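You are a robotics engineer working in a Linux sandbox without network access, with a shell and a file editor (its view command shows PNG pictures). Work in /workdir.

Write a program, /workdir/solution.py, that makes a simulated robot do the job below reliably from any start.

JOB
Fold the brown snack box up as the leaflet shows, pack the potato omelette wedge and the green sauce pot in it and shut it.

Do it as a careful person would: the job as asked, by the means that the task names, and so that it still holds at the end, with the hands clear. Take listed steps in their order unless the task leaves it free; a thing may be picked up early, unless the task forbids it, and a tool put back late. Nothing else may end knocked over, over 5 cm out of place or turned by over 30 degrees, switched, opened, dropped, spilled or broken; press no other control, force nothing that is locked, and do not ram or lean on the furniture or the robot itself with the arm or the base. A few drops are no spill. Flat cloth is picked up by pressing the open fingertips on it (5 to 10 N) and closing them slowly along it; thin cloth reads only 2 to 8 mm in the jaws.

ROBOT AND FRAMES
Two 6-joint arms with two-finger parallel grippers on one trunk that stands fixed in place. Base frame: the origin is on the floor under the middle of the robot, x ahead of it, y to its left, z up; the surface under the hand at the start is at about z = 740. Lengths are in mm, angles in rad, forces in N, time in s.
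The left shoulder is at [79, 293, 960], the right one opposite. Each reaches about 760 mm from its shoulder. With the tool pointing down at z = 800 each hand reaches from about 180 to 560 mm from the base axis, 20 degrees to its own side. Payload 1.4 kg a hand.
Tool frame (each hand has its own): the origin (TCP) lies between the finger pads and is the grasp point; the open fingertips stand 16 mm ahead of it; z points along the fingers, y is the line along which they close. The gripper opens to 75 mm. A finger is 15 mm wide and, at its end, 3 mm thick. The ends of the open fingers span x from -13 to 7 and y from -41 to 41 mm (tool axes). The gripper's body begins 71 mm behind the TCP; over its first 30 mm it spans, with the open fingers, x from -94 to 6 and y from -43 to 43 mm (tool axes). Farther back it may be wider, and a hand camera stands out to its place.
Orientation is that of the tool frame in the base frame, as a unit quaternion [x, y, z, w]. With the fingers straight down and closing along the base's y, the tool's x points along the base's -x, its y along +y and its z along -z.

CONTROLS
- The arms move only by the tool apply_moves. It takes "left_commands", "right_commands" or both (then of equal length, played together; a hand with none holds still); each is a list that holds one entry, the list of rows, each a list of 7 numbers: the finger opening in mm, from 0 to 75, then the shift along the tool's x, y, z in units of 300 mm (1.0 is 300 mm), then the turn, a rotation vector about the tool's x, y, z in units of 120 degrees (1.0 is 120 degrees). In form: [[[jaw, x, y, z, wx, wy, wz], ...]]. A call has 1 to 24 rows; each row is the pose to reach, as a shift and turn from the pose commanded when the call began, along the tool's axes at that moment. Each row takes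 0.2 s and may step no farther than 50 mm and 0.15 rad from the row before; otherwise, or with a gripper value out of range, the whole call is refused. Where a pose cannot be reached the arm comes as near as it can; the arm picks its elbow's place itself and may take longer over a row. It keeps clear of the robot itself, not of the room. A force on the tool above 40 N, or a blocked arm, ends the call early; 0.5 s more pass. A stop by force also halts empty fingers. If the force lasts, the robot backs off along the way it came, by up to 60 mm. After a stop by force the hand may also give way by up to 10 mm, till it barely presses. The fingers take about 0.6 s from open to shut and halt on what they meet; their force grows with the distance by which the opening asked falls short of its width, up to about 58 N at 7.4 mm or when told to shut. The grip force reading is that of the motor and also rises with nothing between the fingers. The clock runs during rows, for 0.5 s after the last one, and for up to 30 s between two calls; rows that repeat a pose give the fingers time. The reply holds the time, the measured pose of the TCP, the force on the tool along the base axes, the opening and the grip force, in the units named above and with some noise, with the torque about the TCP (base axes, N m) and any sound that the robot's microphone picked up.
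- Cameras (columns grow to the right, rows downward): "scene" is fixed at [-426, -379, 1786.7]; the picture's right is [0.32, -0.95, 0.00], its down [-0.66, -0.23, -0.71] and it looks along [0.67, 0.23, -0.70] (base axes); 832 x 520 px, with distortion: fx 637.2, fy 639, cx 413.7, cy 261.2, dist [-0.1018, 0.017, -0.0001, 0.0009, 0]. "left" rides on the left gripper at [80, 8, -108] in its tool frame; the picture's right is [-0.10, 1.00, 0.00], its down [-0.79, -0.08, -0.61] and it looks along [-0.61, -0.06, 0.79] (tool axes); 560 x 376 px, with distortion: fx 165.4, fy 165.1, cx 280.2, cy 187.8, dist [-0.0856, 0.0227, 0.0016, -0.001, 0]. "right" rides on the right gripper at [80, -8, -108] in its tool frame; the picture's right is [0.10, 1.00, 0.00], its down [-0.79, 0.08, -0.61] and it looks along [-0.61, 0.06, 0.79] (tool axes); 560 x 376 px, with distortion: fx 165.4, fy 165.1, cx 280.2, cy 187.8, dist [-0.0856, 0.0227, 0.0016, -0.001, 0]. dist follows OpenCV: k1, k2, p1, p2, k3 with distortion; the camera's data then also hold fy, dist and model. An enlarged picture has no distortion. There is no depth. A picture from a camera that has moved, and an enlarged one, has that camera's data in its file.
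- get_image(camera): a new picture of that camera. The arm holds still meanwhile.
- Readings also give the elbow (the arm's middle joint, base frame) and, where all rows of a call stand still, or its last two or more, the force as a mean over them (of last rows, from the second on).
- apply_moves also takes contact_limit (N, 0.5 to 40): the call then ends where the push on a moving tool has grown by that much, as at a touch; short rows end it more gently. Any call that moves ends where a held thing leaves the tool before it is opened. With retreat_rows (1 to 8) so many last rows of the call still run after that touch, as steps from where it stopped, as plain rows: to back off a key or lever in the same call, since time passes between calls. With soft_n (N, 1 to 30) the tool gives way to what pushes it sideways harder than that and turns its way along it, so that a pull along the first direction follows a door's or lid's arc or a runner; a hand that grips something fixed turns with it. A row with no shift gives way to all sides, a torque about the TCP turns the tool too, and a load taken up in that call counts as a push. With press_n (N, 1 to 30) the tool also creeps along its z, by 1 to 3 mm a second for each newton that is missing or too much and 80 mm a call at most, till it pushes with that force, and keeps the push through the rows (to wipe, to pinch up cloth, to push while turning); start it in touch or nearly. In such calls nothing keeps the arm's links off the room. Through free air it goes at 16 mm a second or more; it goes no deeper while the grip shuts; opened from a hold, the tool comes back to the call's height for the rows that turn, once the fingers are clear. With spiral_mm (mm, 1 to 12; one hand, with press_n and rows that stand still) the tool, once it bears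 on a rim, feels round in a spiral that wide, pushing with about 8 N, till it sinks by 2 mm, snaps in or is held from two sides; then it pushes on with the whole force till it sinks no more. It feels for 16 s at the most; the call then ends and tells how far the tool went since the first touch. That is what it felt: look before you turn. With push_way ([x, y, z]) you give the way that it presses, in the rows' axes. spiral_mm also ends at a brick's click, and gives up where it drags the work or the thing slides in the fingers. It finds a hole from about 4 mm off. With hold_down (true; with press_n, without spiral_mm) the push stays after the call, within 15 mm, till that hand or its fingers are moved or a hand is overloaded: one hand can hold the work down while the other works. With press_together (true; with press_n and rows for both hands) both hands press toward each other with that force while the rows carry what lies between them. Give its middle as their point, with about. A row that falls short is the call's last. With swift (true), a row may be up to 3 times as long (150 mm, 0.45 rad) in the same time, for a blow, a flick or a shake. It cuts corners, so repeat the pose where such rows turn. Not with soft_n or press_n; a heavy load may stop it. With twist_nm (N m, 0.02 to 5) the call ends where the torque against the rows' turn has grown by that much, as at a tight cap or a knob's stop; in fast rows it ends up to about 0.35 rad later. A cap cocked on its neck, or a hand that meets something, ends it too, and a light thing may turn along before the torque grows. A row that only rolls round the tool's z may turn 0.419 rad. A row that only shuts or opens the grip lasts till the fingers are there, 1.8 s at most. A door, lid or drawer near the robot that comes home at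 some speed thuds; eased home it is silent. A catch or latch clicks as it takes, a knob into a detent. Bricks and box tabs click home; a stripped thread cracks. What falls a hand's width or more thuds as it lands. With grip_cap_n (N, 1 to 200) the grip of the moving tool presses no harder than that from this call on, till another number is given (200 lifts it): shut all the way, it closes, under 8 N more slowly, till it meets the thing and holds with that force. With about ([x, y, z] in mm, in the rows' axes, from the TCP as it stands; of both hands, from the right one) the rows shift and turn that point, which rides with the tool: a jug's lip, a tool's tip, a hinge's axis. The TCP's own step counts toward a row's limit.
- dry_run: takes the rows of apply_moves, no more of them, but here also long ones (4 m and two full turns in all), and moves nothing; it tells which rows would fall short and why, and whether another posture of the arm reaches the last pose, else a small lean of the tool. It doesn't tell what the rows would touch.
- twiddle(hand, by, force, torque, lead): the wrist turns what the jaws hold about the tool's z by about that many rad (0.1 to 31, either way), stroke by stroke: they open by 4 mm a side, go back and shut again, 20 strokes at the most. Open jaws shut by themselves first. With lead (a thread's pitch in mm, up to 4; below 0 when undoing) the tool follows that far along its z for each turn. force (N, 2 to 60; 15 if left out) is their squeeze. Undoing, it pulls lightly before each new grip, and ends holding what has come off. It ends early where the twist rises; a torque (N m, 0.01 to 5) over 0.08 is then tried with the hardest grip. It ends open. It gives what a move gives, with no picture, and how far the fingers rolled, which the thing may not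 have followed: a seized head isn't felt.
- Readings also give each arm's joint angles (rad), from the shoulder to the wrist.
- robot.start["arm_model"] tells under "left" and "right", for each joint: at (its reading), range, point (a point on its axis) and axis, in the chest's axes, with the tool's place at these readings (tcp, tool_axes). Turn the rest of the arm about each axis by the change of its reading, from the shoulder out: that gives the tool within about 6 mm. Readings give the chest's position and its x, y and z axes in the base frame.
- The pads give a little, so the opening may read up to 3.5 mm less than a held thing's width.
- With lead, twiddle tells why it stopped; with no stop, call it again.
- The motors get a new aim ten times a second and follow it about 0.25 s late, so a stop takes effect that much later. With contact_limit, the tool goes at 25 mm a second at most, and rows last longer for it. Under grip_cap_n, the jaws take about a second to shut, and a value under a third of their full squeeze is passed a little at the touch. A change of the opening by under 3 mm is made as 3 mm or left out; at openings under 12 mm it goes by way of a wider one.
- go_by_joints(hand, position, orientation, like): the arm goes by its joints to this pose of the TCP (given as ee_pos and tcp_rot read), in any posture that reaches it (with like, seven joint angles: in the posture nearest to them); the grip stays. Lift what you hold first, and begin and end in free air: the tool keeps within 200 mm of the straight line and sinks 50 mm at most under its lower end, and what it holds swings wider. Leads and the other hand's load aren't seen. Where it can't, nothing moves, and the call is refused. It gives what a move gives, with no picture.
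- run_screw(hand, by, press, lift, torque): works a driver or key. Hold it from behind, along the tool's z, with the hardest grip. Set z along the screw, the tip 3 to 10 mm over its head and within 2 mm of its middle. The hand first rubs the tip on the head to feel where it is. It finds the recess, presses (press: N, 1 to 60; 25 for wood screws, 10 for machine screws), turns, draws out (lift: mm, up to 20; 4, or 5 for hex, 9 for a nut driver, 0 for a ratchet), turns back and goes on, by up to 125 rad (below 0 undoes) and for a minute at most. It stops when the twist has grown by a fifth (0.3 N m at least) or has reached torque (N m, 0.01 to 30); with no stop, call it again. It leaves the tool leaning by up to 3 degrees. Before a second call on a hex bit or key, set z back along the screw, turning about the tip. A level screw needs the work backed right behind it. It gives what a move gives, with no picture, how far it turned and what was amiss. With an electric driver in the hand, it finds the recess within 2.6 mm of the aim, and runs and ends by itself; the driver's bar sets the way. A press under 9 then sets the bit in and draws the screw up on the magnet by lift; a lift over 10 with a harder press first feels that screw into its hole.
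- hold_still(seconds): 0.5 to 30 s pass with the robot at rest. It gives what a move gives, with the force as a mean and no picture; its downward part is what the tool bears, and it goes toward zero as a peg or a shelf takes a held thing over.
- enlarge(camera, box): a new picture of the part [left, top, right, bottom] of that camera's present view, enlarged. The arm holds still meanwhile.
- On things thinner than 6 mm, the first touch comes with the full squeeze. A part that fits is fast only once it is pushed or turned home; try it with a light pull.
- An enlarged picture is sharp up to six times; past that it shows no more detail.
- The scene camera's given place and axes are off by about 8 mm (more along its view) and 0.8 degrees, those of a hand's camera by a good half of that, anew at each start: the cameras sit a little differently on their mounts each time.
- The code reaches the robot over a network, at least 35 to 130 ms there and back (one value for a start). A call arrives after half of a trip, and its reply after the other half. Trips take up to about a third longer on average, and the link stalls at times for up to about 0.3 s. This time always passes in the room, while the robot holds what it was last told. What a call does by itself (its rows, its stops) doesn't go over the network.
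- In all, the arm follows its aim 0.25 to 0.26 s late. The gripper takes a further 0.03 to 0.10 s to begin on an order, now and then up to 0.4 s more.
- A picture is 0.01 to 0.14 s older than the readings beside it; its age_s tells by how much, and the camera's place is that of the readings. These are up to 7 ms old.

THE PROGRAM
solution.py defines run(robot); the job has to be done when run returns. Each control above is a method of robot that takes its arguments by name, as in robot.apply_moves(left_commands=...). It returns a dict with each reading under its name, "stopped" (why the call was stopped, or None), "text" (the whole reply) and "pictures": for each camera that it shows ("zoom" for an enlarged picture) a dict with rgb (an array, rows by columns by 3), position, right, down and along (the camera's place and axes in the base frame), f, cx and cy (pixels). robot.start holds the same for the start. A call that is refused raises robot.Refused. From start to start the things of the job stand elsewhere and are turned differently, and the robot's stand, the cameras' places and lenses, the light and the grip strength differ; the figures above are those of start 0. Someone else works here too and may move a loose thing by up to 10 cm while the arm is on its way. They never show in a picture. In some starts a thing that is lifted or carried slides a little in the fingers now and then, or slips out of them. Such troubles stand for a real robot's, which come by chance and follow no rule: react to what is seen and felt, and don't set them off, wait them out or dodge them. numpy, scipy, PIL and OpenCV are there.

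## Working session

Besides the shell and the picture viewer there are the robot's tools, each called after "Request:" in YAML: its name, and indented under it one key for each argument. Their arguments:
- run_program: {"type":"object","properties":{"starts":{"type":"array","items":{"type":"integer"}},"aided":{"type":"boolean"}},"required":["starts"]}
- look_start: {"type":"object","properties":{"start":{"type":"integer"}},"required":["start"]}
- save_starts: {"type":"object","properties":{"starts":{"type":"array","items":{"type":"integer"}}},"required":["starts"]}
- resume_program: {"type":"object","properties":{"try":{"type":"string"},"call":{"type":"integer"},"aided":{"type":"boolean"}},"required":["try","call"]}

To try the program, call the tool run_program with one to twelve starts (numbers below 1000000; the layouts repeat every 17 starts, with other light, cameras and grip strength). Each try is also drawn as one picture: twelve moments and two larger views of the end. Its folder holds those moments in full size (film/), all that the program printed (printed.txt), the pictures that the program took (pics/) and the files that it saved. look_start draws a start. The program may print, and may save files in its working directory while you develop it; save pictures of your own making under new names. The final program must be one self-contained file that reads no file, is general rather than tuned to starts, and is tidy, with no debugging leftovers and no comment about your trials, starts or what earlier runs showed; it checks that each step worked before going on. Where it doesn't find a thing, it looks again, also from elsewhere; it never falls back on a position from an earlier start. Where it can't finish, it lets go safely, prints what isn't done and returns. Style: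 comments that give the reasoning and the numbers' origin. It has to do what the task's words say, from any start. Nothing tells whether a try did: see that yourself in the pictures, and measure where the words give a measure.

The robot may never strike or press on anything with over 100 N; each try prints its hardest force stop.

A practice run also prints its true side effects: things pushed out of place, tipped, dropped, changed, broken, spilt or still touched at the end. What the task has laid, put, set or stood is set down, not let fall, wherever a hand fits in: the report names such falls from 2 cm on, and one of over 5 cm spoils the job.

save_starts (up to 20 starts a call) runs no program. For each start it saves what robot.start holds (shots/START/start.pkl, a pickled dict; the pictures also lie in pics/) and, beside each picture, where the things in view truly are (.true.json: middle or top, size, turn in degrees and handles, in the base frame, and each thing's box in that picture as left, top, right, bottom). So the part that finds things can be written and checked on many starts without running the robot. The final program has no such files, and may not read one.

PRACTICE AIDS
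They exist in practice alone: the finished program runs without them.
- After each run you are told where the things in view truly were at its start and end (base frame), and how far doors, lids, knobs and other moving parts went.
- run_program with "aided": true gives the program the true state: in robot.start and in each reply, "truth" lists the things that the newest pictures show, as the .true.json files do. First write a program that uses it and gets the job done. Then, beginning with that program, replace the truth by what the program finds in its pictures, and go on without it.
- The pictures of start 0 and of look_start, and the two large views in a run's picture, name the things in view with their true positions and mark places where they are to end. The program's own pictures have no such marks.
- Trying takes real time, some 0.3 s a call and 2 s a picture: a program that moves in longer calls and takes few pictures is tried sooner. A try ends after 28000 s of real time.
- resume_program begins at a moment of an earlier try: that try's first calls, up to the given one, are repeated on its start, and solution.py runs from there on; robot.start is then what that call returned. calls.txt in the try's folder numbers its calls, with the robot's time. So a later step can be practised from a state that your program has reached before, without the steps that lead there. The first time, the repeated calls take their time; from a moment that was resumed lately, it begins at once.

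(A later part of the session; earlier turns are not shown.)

```bash
cd /workdir; ls; wc -l src/*.py solution.py
```

```text
dev
lg
pics
runs
shots
solution.py
src
start0
v.png
v2.png
view_all.py
   192 src/a_geo.py
   238 src/b_arm.py
   242 src/c_room.py
   408 src/d_eyes.py
    14 src/data40.py
    52 src/dry.py
   278 src/e_strokes.py
     9 src/ed.py
   373 src/f_hands.py
   369 src/g_job.py
    25 src/ld.py
     7 src/show40.py
    26 src/sim.py
     9 src/t.py
     8 src/t2.py
    13 src/v.py
    75 src/x_aid.py
    31 src/x_data.py
    18 src/x_drag.py
    21 src/x_pinch.py
  2176 solution.py
  4584 total
```

```bash
cd /workdir; cat src/a_geo.py src/b_arm.py
```

```text
"""Fold the flat snack box, pack the omelette wedge and the sauce pot, and shut the lid.

The box is a chain of rigid panels. One filter fits that model to the hand cameras' pictures and so
follows the box's place, every crease's angle and the arms' own errors. Each step is chosen from the
angles last seen, so a step that did not work is done again. Lengths are in mm, forces in N, crease
angles in degrees. Poses are 4 x 4 matrices; a hand's pose is that of the middle of its fingertips.
"""
import collections
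import contextlib
import copy
import itertools
import math
import re

import cv2
import numpy as np

HANDS = ('left', 'right')
TABLE = 740.0
UP = np.array([0, 0, 1.0])
rad = math.radians


class Setback(Exception):
    """A step cannot go on as planned; the hands withdraw and the job is looked at afresh."""


# ------------------------------------------------------------------ geometry

def sind(angle):
    return math.sin(rad(angle))


def cosd(angle):
    return math.cos(rad(angle))


def norm(v):
    return np.linalg.norm(v, axis=-1)


def unit(v):
    v = np.asarray(v, float)
    return v / (norm(v)[..., None] + 1e-12)


def rot(vector):
    return cv2.Rodrigues(np.array(vector, float))[0]


def turn(x=0, y=0, z=0):
    """The rotation whose vector is given in degrees."""
    return rot(np.radians([x, y, z]))


def rot_vector(R):
    w = np.array([R[2, 1] - R[1, 2], R[0, 2] - R[2, 0], R[1, 0] - R[0, 1]]) / 2
    sine, cosine = norm(w), (np.trace(R) - 1) / 2
    if sine < 1e-4 and cosine < 0:
        return cv2.Rodrigues(R)[0][:, 0]
    return w * (math.atan2(sine, cosine) / sine if sine > 1e-9 else 1)


def nearest_rotation(columns):
    U, _, V = np.linalg.svd(np.array(columns, float).T)
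    return U @ V


def axes(z, x):
    z = unit(z)
    x = unit(x - z * np.dot(x, z))
    return np.c_[x, np.cross(z, x), z]


def pose(place, R=np.eye(3)):
    """One pose, or an array of them where places or rotations are stacked."""
    place = np.asarray(place, float)
    T = np.zeros(np.broadcast_shapes(place.shape[:-1], R.shape[:-2]) + (4, 4))
    T[..., :3, :3], T[..., :3, 3], T[..., 3, 3] = R, place, 1
    return T


def on_table(x, y, yaw=0):
    return pose([x, y, TABLE], turn(z=yaw))


def flat(T):
    """The reverse of on_table."""
    return np.array([T[0, 3], T[1, 3], math.degrees(math.atan2(T[1, 0], T[0, 0]))])


def inv(T):
    return pose(-T[:3, :3].T @ T[:3, 3], T[:3, :3].T)


def apply(T, points):
    return np.asarray(points, float) @ np.swapaxes(T[..., :3, :3], -1, -2) + (
        T[:3, 3] if T.ndim == 2 else T[..., None, :3, 3])


def shift(T, by):
    T = T.copy()
    T[..., :3, 3] += by
    return T


def about(point, vector):
    R = rot(vector)
    return pose(point - R @ np.asarray(point, float), R)


def between(A, B, part):
    R = A[:3, :3] @ rot(rot_vector(A[:3, :3].T @ B[:3, :3]) * part)
    return pose(A[:3, 3] + (B[:3, 3] - A[:3, 3]) * part, R)


def distance(A, B):
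    """The shift (mm) and the turn (rad) between two poses."""
    return norm(A[:3, 3] - B[:3, 3]), norm(rot_vector(A[:3, :3].T @ B[:3, :3]))


# ------------------------------------------------------------------ the box and the things
# Box frame: origin under the middle of the floor, y toward the front wall, z up.
# The outlines are the die-cut's, measured on the flat blank.

CARD = 1.6


def mirrored(*half):
    return list(half) + [(-x, y) for x, y in half[::-1]]


def sided(sign, *corners):
    return [(sign * x, y) for x, y in corners][::sign]


# name: (parent, a point on the crease, direction away from the crease, outline anticlockwise)
WALL = (81, -59.6), (142.6, -59.6), (142.6, 59.6), (81, 59.6)
EAR = (82.5, 59.6), (141.2, 59.6), (141.2, 99.5), (131.5, 118.8), (82.5, 118.8)
PANELS = {
    'floor': (None, None, None, mirrored((81, -62), (81, 62))),
    'wall+': ('floor', (81, 0), (1, 0), sided(1, *WALL)),
    'wall-': ('floor', (-81, 0), (-1, 0), sided(-1, *WALL)),
    'ear+': ('wall+', (0, 59.6), (0, 1), sided(1, *EAR)),
    'ear-': ('wall-', (0, 59.6), (0, 1), sided(-1, *EAR)),
    'front': ('floor', (0, 62), (0, 1), mirrored((82, 62), (82, 124))),
    'top': ('front', (0, 124), (0, 1), mirrored((78.7, 124), (78.7, 129))),
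    'inner': ('top', (0, 129), (0, 1), mirrored((78.5, 129), (75.5, 188.2))),
    'back': ('floor', (0, -62), (0, -1), mirrored((80.6, -124), (80.6, -62))),
    'lid': ('back', (0, -124), (0, -1), mirrored((77.2, -241), (77.2, -124))),
    'flap': ('lid', (0, -241), (0, -1), mirrored((61.4, -294.6), (73.1, -241))),
}
NAMES = list(PANELS)
CREASES = NAMES[1:]
OUTLINES = {name: np.array(panel[3], float) for name, panel in PANELS.items()}

# Footprints in each thing's own frame. The pot is 54 across its lid; the wedge is a sector of
# radius 75 and 38 degrees whose origin is its centre of weight, 47 from the point.
HEIGHT = {'pot': 25, 'wedge': 24}
FOOTPRINT = {
    'pot': np.array([(27 * cosd(a), 27 * sind(a), 0) for a in range(0, 360, 20)]),
    'wedge': np.array([(-47, 0, 0)] + [(75 * cosd(a) - 47, 75 * sind(a), 0) for a in (-19, -9, 0, 9, 19)]),
}


def panel_frames(angles):
    """For each panel, the pose that takes it from the flat blank to its folded place."""
    frames = {'floor': np.eye(4)}
    for name in CREASES:
        parent, point, (dx, dy), _ = PANELS[name]
        frames[name] = frames[parent] @ about([*point, CARD / 2], np.array([dy, -dx, 0]) * rad(angles.get(name, 0)))
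    return frames


def panel_corners(angles):
    frames = panel_frames(angles)
    return [apply(frames[name], np.c_[xy, np.full(len(xy), CARD / 2)]) for name, xy in OUTLINES.items()]


def panel_distance(name, frame, points):
    local = apply(inv(frame), points)
    beside = np.maximum(np.maximum(OUTLINES[name].min(0) - local[..., :2], local[..., :2] - OUTLINES[name].max(0)), 0)
    return np.sqrt((beside ** 2).sum(-1) + (local[..., 2] - CARD / 2) ** 2) - CARD / 2


def crease_frame(name):
    """A frame on the middle of a crease of the flat blank, x across the panel; and the panel's width."""
    _, point, across, _ = PANELS[name]
    middle = OUTLINES[name].mean(0)
    origin = middle + np.dot(point - middle, across) * np.array(across)
    return pose([*origin, 0], axes(UP, [*across, 0])), ((OUTLINES[name] - origin) @ across).max()


# ------------------------------------------------------------------ the arms

JOINTS = [0, 1, 3, 4, 5, 6]  # the third of the seven readings is a joint that this arm lacks
TIP = pose([0, 0, 16])  # the fingertips from the TCP
CAMERA = pose([80, 0, -124])  # the hand camera from the fingertips
# The joints' servos: stiffness (N m per rad) and the lead that overcomes their friction (rad).
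STIFFNESS = np.array([80, 80, 80, 10, 10, 10])
FRICTION = np.array([5, 11, 11, 7, 4, 5]) / 1000
# What the motor readings miss, as the hand cameras show it: bending (rad per N m), and play that
# is taken up against the last motion and by the arm's weight (rad).
BENDING = np.array([0, .52, .42, 6, 1.1, 0]) / 1000
PLAY = np.array([2.6, .74, .15, .43, 1, 1]) / 1000
SAG = np.array([0, 2.2, 0, 2.8, 3.8, 0]) / 1000
LINK_KG = np.array([1.47, .98, .47, .35, .6])
# The spread of the errors that are new at each start: joint zeros, the camera's mount (shift, turn)
# and the arm's foot (shift, tilt).
ERROR_SPREAD = np.array([.01, .01, .01, .03, .03, .05] + [4] * 3 + [.005] * 3 + [8, 4, 2.5, .004, .004, 1e-4])


class Arm:
    """Kinematics of one arm, its estimated errors, and what it was last told."""

    def __init__(self, name, start):
        model, chest = start['arm_model'][name], np.array([0, 0, 960])
        self.name, self.side = name, 1 if name == 'left' else -1
        self.q0 = np.array(model['at'])[JOINTS]
        self.points = np.array(model['point'])[JOINTS] + chest
        self.axes = unit(np.array(model['axis'])[JOINTS])
        self.low, self.high = np.array(model['range'])[JOINTS].T
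        self.tips0 = pose(model['tcp'] + chest, nearest_rotation(model['tool_axes'])) @ TIP
        self.errors = np.zeros(len(ERROR_SPREAD))
        self.view = self.card = None  # its camera's last picture, and the card's colour in that camera
        self.way = np.zeros(6)  # which way each joint last turned, -1 to 1
        self.read(start)
        self.jaw = self.opening
        self.restart()

    def read(self, reply):
        x, y, z, w = unit(reply[self.name + '_tcp_rot'])
        vector = unit([x, y, z]) * 2 * math.atan2(norm([x, y, z]), w)
        self.reading = pose(reply[self.name + '_ee_pos'], rot(vector)) @ TIP
        self.q = np.array(reply[self.name + '_joint angles'])[JOINTS]
        self.opening = reply[self.name + '_opening']

    def restart(self):
        """Go on from where the arm is."""
        self.command, self.q_aim, self.aim = self.reading, self.q.copy(), self.tips()
        self.push, self.anchored = np.zeros(3), False

    def nominal(self, q):
        """The fingertips' pose and the joints' points and axes, as the robot reckons them."""
        R, t, points, axes_now = np.eye(3), np.zeros(3), np.empty((6, 3)), np.empty((6, 3))
        for i in range(6):
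            points[i], axes_now[i] = R @ self.points[i] + t, R @ self.axes[i]
            R = R @ rot(self.axes[i] * (q[i] - self.q0[i]))
            t = points[i] - R @ self.points[i]
        return pose(t, R) @ self.tips0, points, axes_now

    def slack(self, q, way):
        """How far the links have turned beyond the motors."""
        T, P, A = self.nominal(q)
        centres = np.array([*(P[1:4] + P[2:5]) / 2, P[5], apply(T, [-35, 0, -106])])
        load = np.zeros(6)
        for i in range(1, 6):
            lever = LINK_KG[i - 1:] @ (centres[i - 1:] - P[i])
            load[i] = .00981 * (lever[0] * A[i, 1] - lever[1] * A[i, 0])
        return BENDING * load + SAG * np.tanh(load / .15) - PLAY * way

    def foot(self, errors):
        # The stand gives under the arm: on average 2 mm down and 0.015 rad of tilt.
        return pose(errors[12:15] - 2 * UP) @ about(self.points[0], errors[15:] + [0, -.015, 0])

    def real(self, q, errors=None, slack=None):
        """As nominal, but where things truly are."""
        errors = self.errors if errors is None else errors
        T, P, A = self.nominal(q + errors[:6] + (self.slack(q, self.way) if slack is None else slack))
        T[:3, 3] -= 1.65 * (unit(P[2] - P[1]) + unit(P[3] - P[2]))  # both long links are that much short
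        foot = self.foot(errors)
        return foot @ T, apply(foot, P), A @ foot[:3, :3].T

    def tips(self):
        """Where the fingertips are now."""
        return self.real(self.q)[0] @ inv(self.nominal(self.q)[0]) @ self.reading

    def joints_near(self, T, q):
        """Damped Newton steps from q to the joints for the true pose T; and the miss (1 rad as 200 mm)."""
        for _ in range(20):
            now, P, A = self.real(q)
            miss = np.r_[T[:3, 3] - now[:3, 3], 200 * rot_vector(T[:3, :3] @ now[:3, :3].T)]
            if norm(miss) < .05:
                break
            J = np.c_[np.cross(A, now[:3, 3] - P), 200 * A].T
            step = np.linalg.solve(J.T @ J + 25 * np.eye(6), J.T @ miss)
            q = np.clip(q + step * min(1, .5 / (abs(step).max() + 1e-9)), self.low, self.high)
        return q, norm(miss)

    def command_for(self, q, push):
        """The pose to ask for so that the soft joints come to q and the fingertips push as given."""
        T, P, A = self.nominal(q)
        torque = np.cross(A, T[:3, 3] - P) @ push / 1000
        return self.nominal(q + self.way * FRICTION + torque / STIFFNESS)[0]

    def posture(self, T):
        """In closed form, for any array of poses: the joints, the reach to spare (mm), and points on the links.

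        The lengths are those of the robot's arm model: upper arm, forearm and the wrist's offsets.
        """
        foot, shoulder, upper, fore = self.foot(self.errors), np.array([*self.points[0][:2], 960]), 262.3, 250.6
        T = inv(foot) @ T
        x, z = T[..., :3, 0], T[..., :3, 2]
        wrist = T[..., :3, 3] - 44 * x - 182.3 * z
        out = unit((wrist - shoulder) * [1, 1, 0])
        pitch = np.arctan2((z * out).sum(-1), z[..., 2]) % (2 * np.pi)
        swing = np.arcsin(np.clip((z * np.cross(UP, out)).sum(-1), -1, 1))
        link = np.cos(pitch)[..., None] * out - np.sin(pitch)[..., None] * UP
        roll = np.arctan2((x * np.cross(z, link)).sum(-1), (x * link).sum(-1))
        far = ((wrist - shoulder) * out).sum(-1) - 20 - 74 * np.sin(pitch)
        high = wrist[..., 2] - shoulder[2] - 74 * np.cos(pitch)
        span = np.hypot(far, high)
        bend = np.arccos(np.clip((span ** 2 - upper ** 2 - fore ** 2) / (2 * upper * fore), -1, 1))
        lift = np.arctan2(far, high) - np.arctan2(fore * np.sin(bend), upper + fore * np.cos(bend))
        q = np.stack([-self.side * np.arctan2(out[..., 1], out[..., 0]), lift, bend + .24, pitch - lift - bend - .24,
                      np.pi / 2 + self.side * swing, -self.side * roll], -1) - self.errors[:6]
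        spare = np.minimum(upper + fore - 6 - span, (np.minimum(q - self.low, self.high - q).min(-1) - .05) * 200)
        root = shoulder + 20 * out
        elbow = root + upper * (out * np.sin(lift)[..., None] + UP * np.cos(lift)[..., None])
        end = root + out * far[..., None] + UP * high[..., None]
        links = [wrist + 55 * link, wrist + 80 * link, end, end + 30 * link]
        links += [elbow + (end - elbow) * t for t in (0, .2, .4, .6, .8)]
        return q, spare, apply(foot, np.stack(links, -2))


class Rig:
    """Moves the arms along true poses."""

    def __init__(self, robot):
        self.robot, self.heard = robot, ''
        self.load = None  # while a thing is in the air: the arm, the thing, and the pose in which it was taken
        self.arms = [Arm(name, robot.start) for name in HANDS]

    def other(self, arm):
        return self.arms[arm is self.arms[0]]

    def take(self, reply):
        self.heard += ' '.join(line for line in reply['text'].split('\n') if 'heard' in line)
        for arm in self.arms:
            arm.read(reply)

    def wait(self, seconds):
        self.take(self.robot.hold_still(seconds=seconds))

    def anchor(self, arm):
        """Rows count from the commanded pose, which is not reported; go_by_joints sets it to a known one."""
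        T = arm.command @ inv(TIP)
        vector = rot_vector(T[:3, :3])
        quaternion = [*(unit(vector) * math.sin(norm(vector) / 2)).tolist(), math.cos(norm(vector) / 2)]
        try:
            self.take(self.robot.go_by_joints(hand=arm.name, position=T[:3, 3].tolist(), orientation=quaternion,
                                              like=np.insert(arm.q, 2, 0).tolist()))
        except self.robot.Refused:
            return
        arm.anchored = True

    def go(self, arm, path, **options):
        self.go_together({arm: path}, **options)

    def go_together(self, paths, step=20, twist=.1, hold=1, **options):
        """Follow paths of equal length. A waypoint is a pose, or (pose, jaw) or (pose, jaw, push).

        A row takes 0.2 s, so step (mm) and twist (rad) set the speed; hold repeats the last row.
        """
        rows, before = {arm: [] for arm in paths}, {arm: (arm.aim, arm.q_aim, arm.push) for arm in paths}
        for waypoints in zip(*paths.values()):
            waypoints = [w if isinstance(w, tuple) else (w,) for w in waypoints]
            longest = np.max([distance(arm.aim, w[0]) for arm, w in zip(paths, waypoints)], 0)
            count = max(1, math.ceil((longest / [step, twist]).max() - .01))
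            for arm, w in zip(paths, waypoints):
                jaw = w[1] if len(w) > 1 else arm.jaw
                push = w[2] if len(w) > 2 else np.zeros(3)
                for part in np.arange(1, count + 1) / count:
                    q, miss = arm.joints_near(between(arm.aim, w[0], part), arm.q_aim)
                    if miss > 25:
                        for own, state in before.items():
                            own.aim, own.q_aim, own.push = state
                        raise Setback(f'the {arm.name} hand cannot reach its way')
                    arm.way, arm.q_aim = np.clip(arm.way + (q - arm.q_aim) / .002, -1, 1), q
                    command = arm.command_for(q, arm.push + (push - arm.push) * part)
                    rows[arm].append((command, arm.jaw + (jaw - arm.jaw) * part))
                arm.aim, arm.jaw, arm.push = w[0], jaw, push
        self.play(rows, hold, options)

    def play(self, rows, hold, options):
        """Cut the rows to the robot's limits (50 mm and 0.15 rad a row, 24 rows a call) and send them."""
        short, last = {arm: [] for arm in rows}, {arm: arm.command for arm in rows}
        for row in zip(*rows.values()):
            longest = np.max([distance(last[arm] @ inv(TIP), T @ inv(TIP)) for arm, (T, _) in zip(rows, row)], 0)
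            count = max(1, math.ceil((longest / [46, .14]).max()))
            for arm, (T, jaw) in zip(rows, row):
                short[arm] += [(between(last[arm], T, (i + 1) / count), jaw) for i in range(count)]
                last[arm] = T
        for own in short.values():
            own += own[-1:] * hold
        size = math.ceil(len(own) / math.ceil(len(own) / 24))
        for first in range(0, len(own), size):
            stop = self.send({arm: own[first:first + size] for arm, own in short.items()}, options)
            if 'left the tool' in stop and not self.load:
                # That was only card sliding between the fingers. Both arms' commands were reset, so both go on.
                done = first + int(re.search(r'row (\d+)', stop)[1]) - 1
                rest = {arm: short.get(arm, [(arm.command, arm.jaw)] * len(own))[done:] for arm in self.arms}
                for arm in self.arms:
                    arm.command, arm.anchored = arm.reading, False
                return self.play(rest, 0, options)
            if stop:
                self.load = None if 'left the tool' in stop else self.load
                self.abort(f'a move fell short ({stop})')

    def send(self, rows, options):
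        """One call; gives the reason if it was cut short."""
        commands = {}
        for arm, own in rows.items():
            moves = [(TIP @ inv(arm.command) @ T @ inv(TIP), jaw) for T, jaw in own]
            commands[arm.name + '_commands'] = [[
                np.r_[np.clip(jaw, 0, 75), D[:3, 3] / 300, rot_vector(D[:3, :3]) / rad(120)].tolist()
                for D, jaw in moves]]
        try:
            reply = self.robot.apply_moves(**commands, **options)
        except self.robot.Refused as why:
            return f'refused: {why}'
        self.take(reply)
        for arm, own in rows.items():
            arm.command = own[-1][0]
        return (reply['stopped'] or '').split(';')[0] or 'out of reach' * ('out of reach' in reply['text'])

    def abort(self, why):
        for arm in self.arms:
            arm.restart()
        raise Setback(why)
```

```bash
cd /workdir; cat src/c_room.py
```

```text
# ------------------------------------------------------------------ keeping clear

def fine_hand():
    """The gripper as spheres: x, y, z, radius, and the share of the opening that moves each along y."""
    spheres = []
    # A finger tapers: for each depth behind its tip, its thickness, its far side in x and a count.
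    for z, thick, side, count in ((-2, 2.4, -6, 3), (-8, 3.2, -11, 3), (-15, 4.2, -18, 3), (-23, 5.6, -25, 4),
                                  (-32, 7.5, -33, 4), (-43, 11.5, -43, 4), (-56, 17, -58, 4), (-74, 23, -92, 5)):
        spheres += [(x, s * thick / 2, z, thick / 2, s / 2) for s in (1, -1)
                    for x in np.linspace(side + thick / 2, 6 - thick / 2, count)]
    spheres += [(x, y, -97, 14, 0) for x in (-82, -44, -6) for y in (-32, 0, 32)]  # rail
    spheres += [(-44, 0, z, 31, 0) for z in (-125, -155, -190)]  # motor
    spheres += [(x, 0, -138, 7, 0) for x in (5, 25, 45, 65)] + [(90, 0, -136, 26, 0)]  # camera on its stalk
    return np.array(spheres)


FINE = fine_hand()
FINGERS = FINE[:, 4] != 0
COARSE = np.array([(x, s * y, z, r, s / 2) for s in (1, -1)
                   for x, y, z, r in ((0, 1, -4, 7), (-6, 2, -20, 13), (-15, 4, -38, 21), (-26, 8, -58, 30))]
                  + [(x, y, -88, 25, 0) for x in (-72, -16) for y in (-22, 22)]
                  + [(-44, 0, z, 33, 0) for z in (-125, -155, -190)] + [(45, 0, -138, 15, 0), (90, 0, -136, 26, 0)])
ARM_RADII = np.r_[COARSE[:, 3], 32, 32, [36] * 7]
# The robot refuses to bring its two gripper motors within 145 mm or its wrists within 150 mm.
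SHY_RADII = np.r_[COARSE[:12, 3], 62, 62, 62, COARSE[15:, 3], 48, 48, 68, 40, [36] * 5].astype('f4')


def hand_points(model, T, jaw):
    jaw = np.broadcast_to(jaw, T.shape[:-2])
    return apply(T, model[:, :3] + np.multiply.outer(jaw, model[:, 4])[..., None] * [0, 1, 0])


def arm_points(arm, T, jaw):
    return np.concatenate([hand_points(COARSE, T, jaw), arm.posture(T)[2]], -2)


def between_arms(X, Y):
    """The room between two arms, given as arm_points."""
    X, Y = X.astype('f4'), Y.astype('f4')
    squares = (X * X).sum(-1)[..., :, None] + (Y * Y).sum(-1)[..., None, :] - 2 * X @ np.swapaxes(Y, -1, -2)
    return (np.sqrt(np.maximum(squares, 0)) - SHY_RADII[:, None] - SHY_RADII).min((-1, -2)) - 12


def solid_distance(excess):
    """Distance from a solid, given how far points lie beyond each of its square faces."""
    return norm(np.maximum(excess, 0)) + np.minimum(excess.max(-1), 0)


def beam_distance(points):
    """The beam that carries the arms reaches out to x = 166, between z = 793 and 859."""
    return solid_distance(abs(points - [0, 0, 826]) - [166, 465, 33])


def footprint_distance(name, place, points):
    corners = apply(place, FOOTPRINT[name])[:, :2]
    outward = unit((np.roll(corners, -1, 0) - corners)[:, ::-1] * [1, -1])
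    return (points[..., :2] @ outward.T - (corners * outward).sum(1)).max(-1)


def box_room(T, jaw, angles, touch=()):
    """The room between hand poses in the box frame and the table or the panels that stand up.

    The fingers may meet the panels named in touch, and their ends may meet whatever lies flat.
    """
    X, radii = hand_points(FINE, T, jaw), FINE[:, 3]
    room = (X[..., 2] - radii)[..., FINE[:, 2] < -20].min(-1) + 2
    for name, frame in panel_frames(angles).items():
        if frame[2, 2] < .97 or abs(frame[2, 3]) > 30:
            use = ~FINGERS if name in touch else slice(None)
            room = np.minimum(room, (panel_distance(name, frame, X[..., use, :]) - radii[use]).min(-1) - 1)
    return room


def merit(room):
    """Room is welcome up to 15 mm, and a lack of it weighs heavily."""
    return np.minimum(room, 15) + .02 * np.minimum(room, 60) + 4 * np.minimum(room, 0)


def apart_merit(gap):
    return .5 * np.minimum(gap, 25) + 4 * np.minimum(gap, 0)


Plan = collections.namedtuple('Plan', 'merit room arm paths tag')


class Strokes:
    """Alternative paths for one hand in the box frame, given step by step with the creases' angles at each."""

    def __init__(self, steps, jaw, states, touch=(), cost=0, tags=None):
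        T = np.stack(steps, 1)
        jaw, cost = np.broadcast_to(jaw, T.shape[1]), np.broadcast_to(cost, len(T))
        keep, room = np.arange(len(T)), np.full(len(T), 99.0)
        for step, angles in enumerate(states):
            room = np.minimum(room, box_room(T[keep, step], jaw[step], angles, touch))
            good = room >= min(-6, room.max())
            keep, room = keep[good], room[good]
        # Some strokes are tight by their nature; the roomiest of them then counts as having enough.
        room = np.maximum(room, room * 10 / np.clip(room.max(), 1, 10))
        self.T, self.jaw, self.room, self.cost = T[keep], jaw, room, cost[keep]
        self.tags = [None if tags is None else tags[i] for i in keep]


class Planner(Rig):
    """Knows where things stand, and finds ways and strokes that keep clear of them."""

    def __init__(self, robot):
        super().__init__(robot)
        self.box = None
        self.angles = dict.fromkeys(CREASES, 0.0)
        self.things = {}  # name: pose of its underside
        self.leaflet = None  # pose of the middle of its lower edge, y toward its back
        self.edge = None  # the table's near edge: inward normal and offset

    def leaflet_distance(self, points):
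        """The leaflet is an A3 sheet that leans at 63 degrees on a prop 193 deep."""
        if self.leaflet is None:
            return np.full(points.shape[:-1], 999.0)
        x, y, z = np.moveaxis(apply(inv(self.leaflet), points), -1, 0)
        profile = np.maximum(np.maximum(.452 * z - .892 * y, .976 * (y - 193) + .217 * z), z - 265)
        return solid_distance(np.stack([profile, abs(x) - 210], -1))

    def inside_edge(self, points):
        return points[..., :2] @ self.edge[0] - self.edge[1]

    def room(self, arm, T, jaw, ignore=()):
        """For each pose, the room left by the robot itself, the leaflet and the loose things."""
        X = arm_points(arm, T, jaw)
        room = (np.minimum(beam_distance(X), self.leaflet_distance(X) - 4) - ARM_RADII).min(-1) - 6
        # The robot refuses to bring fingers, gripper and wrist nearer to its trunk than this.
        P = apply(T, [[0, 0, -16], [-44, 0, -90], [-44, 0, -182]])
        room = np.minimum(room, (P[..., 0] - [206, 246, 240] + np.maximum(P[..., 2] - 950, 0)).min(-1))
        for name, place in self.things.items():
            near = (norm(T[..., :3, 3] - place[:3, 3]) < 220) & (T[..., 2, 3] < TABLE + 80)
            if name not in ignore and near.any():
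                P = hand_points(FINE, T[near], np.broadcast_to(jaw, near.shape)[near])
                beyond = np.stack([footprint_distance(name, place, P), P[..., 2] - place[2, 3] - HEIGHT[name]], -1)
                room[near] = np.minimum(room[near], (solid_distance(beyond) - FINE[:, 3]).min(-1) - 3)
        return room

    def rate(self, arm, strokes, box, ignore=(), count=250):
        """The best choices among strokes for the box at that pose: their indices, room and merit."""
        T = box @ strokes.T
        q, spare, _ = arm.posture(T)
        flips = abs(np.diff(q, axis=1)).max((1, 2), initial=0) > 2.5
        room = np.where(flips, -99, np.minimum(strokes.room, spare.min(1)))
        order = np.argsort(strokes.cost - merit(room))[:3 * count]
        T, room = T[order], room[order]
        room = np.minimum(room, self.room(arm, T, strokes.jaw, ignore).min(1))
        # Fingertips that come down to the table's height need the table under them.
        tips = hand_points(COARSE[[0, 4]], T, strokes.jaw)
        room = np.minimum(room, np.where(tips[..., 2] < TABLE + 16, self.inside_edge(tips) - 8, 99).min((1, 2)))
        score = merit(room) - strokes.cost[order]
        best = np.argsort(-score)[:count]
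        return order[best], room[best], score[best]

    def plan(self, arm, box, lead, *others, ignore=(), effort=4):
        """Choose from lead for this arm and from each (strokes, steps of lead meanwhile) for the other arm."""
        index, room, score = self.rate(arm, lead, box, ignore, 10 * effort)
        X, chosen, mate = arm_points(arm, box @ lead.T[index], lead.jaw), [], self.other(arm)
        for strokes, meanwhile in others:
            if room.max() < -25:
                return Plan(-999, room.max(), arm, None, None)
            own, own_room, own_score = self.rate(mate, strokes, box, ignore, 120 * effort // strokes.T.shape[1])
            Y = arm_points(mate, box @ strokes.T[own, 1:], strokes.jaw[1:])
            gap = np.array([between_arms(x[meanwhile, None, None], Y).min((0, 2)) for x in X])
            total = own_score + apart_merit(gap)
            pick = total.argmax(1)
            score = score + total.max(1)
            room = np.minimum(room, np.minimum(own_room[pick], gap[np.arange(len(pick)), pick]))
            chosen.append(strokes.T[own[pick]])
        best = score.argmax()
        return Plan(score[best], room[best], arm, [lead.T[index[best]]] + [T[best] for T in chosen], lead.tags[index[best]])

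    def choose(self, arm, strokes):
        """The best of the strokes for one arm while the other stays where it is."""
        index, room, score = self.rate(arm, strokes, self.box)
        gap = self.from_other(arm, self.box @ strokes.T[index], strokes.jaw).min(1)
        best = np.argmax(score + apart_merit(gap))
        if min(room[best], gap[best]) < -8:
            raise Setback(f'the {arm.name} hand has no room')
        return strokes.T[index[best]]

    def from_other(self, arm, T, jaw):
        mate = self.other(arm)
        return between_arms(arm_points(arm, T, jaw), arm_points(mate, mate.aim, mate.jaw))

    def free_room(self, arm, T, jaw):
        """For each pose, the room left by everything, with nothing to be touched."""
        room = np.minimum(self.room(arm, T, jaw), self.from_other(arm, T, jaw))
        if self.box is not None:
            room = np.minimum(room, box_room(inv(self.box) @ T, jaw, self.angles))
        return room

    def raised(self, arm, inward=0, lift=-.1, elbow=1.55, wrist=1.45):
        """A pose given by its joints that has the fingertips above the leaflet's top (z = 1005)."""
        return arm.real(np.array([inward, lift, elbow, wrist, np.pi / 2, 0]), slack=0)[0]

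    def go_home(self, arm):
        if distance(arm.aim, self.raised(arm))[0] > 15:
            self.travel(arm, self.raised(arm))

    def way(self, arm, goal, jaw):
        """A way by the joints to the goal, straight if that is clear, else over and around; and its room."""
        def over(T, z, back=0):
            return shift(T, [*(arm.points[0] - T[:3, 3])[:2] * back, max(z - T[2, 3], 0)])

        home, best = self.raised(arm), None
        detours = [[]] + [[over(arm.aim, *v), over(goal, *v)] for v in ((860,), (930,), (900, .18), (980, .18), (1030,))]
        detours += [[home]] + [[over(arm.aim, *v), home, over(goal, *v)] for v in ((900,), (950, .18), (1030,))]
        for detour in detours:
            corners = np.clip(arm.posture(np.array([arm.aim, *detour, goal]))[0], arm.low + .03, arm.high - .03)
            corners[:, 2] = np.maximum(corners[:, 2], .5)  # keeps the elbow off its straight, singular pose
            path = []
            for q0, q1 in zip(corners, corners[1:]):
                count = math.ceil(abs((q1 - q0) * [1.6, 1.6, 1.2, 1, 1, 1]).max() / .12 + 1e-6)
                path += [arm.real(q0 + (q1 - q0) * (i + 1) / count, slack=0)[0] for i in range(count)]
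            path = np.array(path[:-1] + [goal])
            dip = min(arm.aim[2, 3], goal[2, 3]) - path[:, 2, 3].min()
            room = min(self.free_room(arm, path, max(jaw, arm.jaw)).min(), 25 - dip)
            if best is None or room > best[1] + 3:
                best = path, room
            if room > 12:
                break
        return best

    def travel(self, arm, goal, jaw=None, pace=1):
        jaw = arm.jaw if jaw is None else jaw
        path, room = self.way(arm, goal, jaw)
        if room < min(-6, self.free_room(arm, arm.aim[None], arm.jaw)[0]):
            raise Setback(f'the {arm.name} hand has no clear way')
        if not arm.anchored:
            self.anchor(arm)
        self.go(arm, [(T, jaw) for T in path], step=60 * pace, twist=.2 * pace)

    def withdraw(self, arm, length=80):
        """Leave the box by the straight way that keeps clearest of it."""
        ways = unit([UP, -arm.aim[:3, 2], UP - arm.aim[:3, 2]]
                    + [[cosd(a), sind(a), rise] for a in range(0, 360, 30) for rise in (.3, 1, 2.5)])
        T = pose(arm.aim[:3, 3] + length * ways[:, None] * np.linspace(.15, 1, 6)[:, None], arm.aim[:3, :3])
        room = np.minimum(self.free_room(arm, T, arm.jaw), arm.posture(T)[1])
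        self.go(arm, [T[np.argmax(merit(room).sum(1) + 6 * ways[:, 2]), -1]], hold=0)
```

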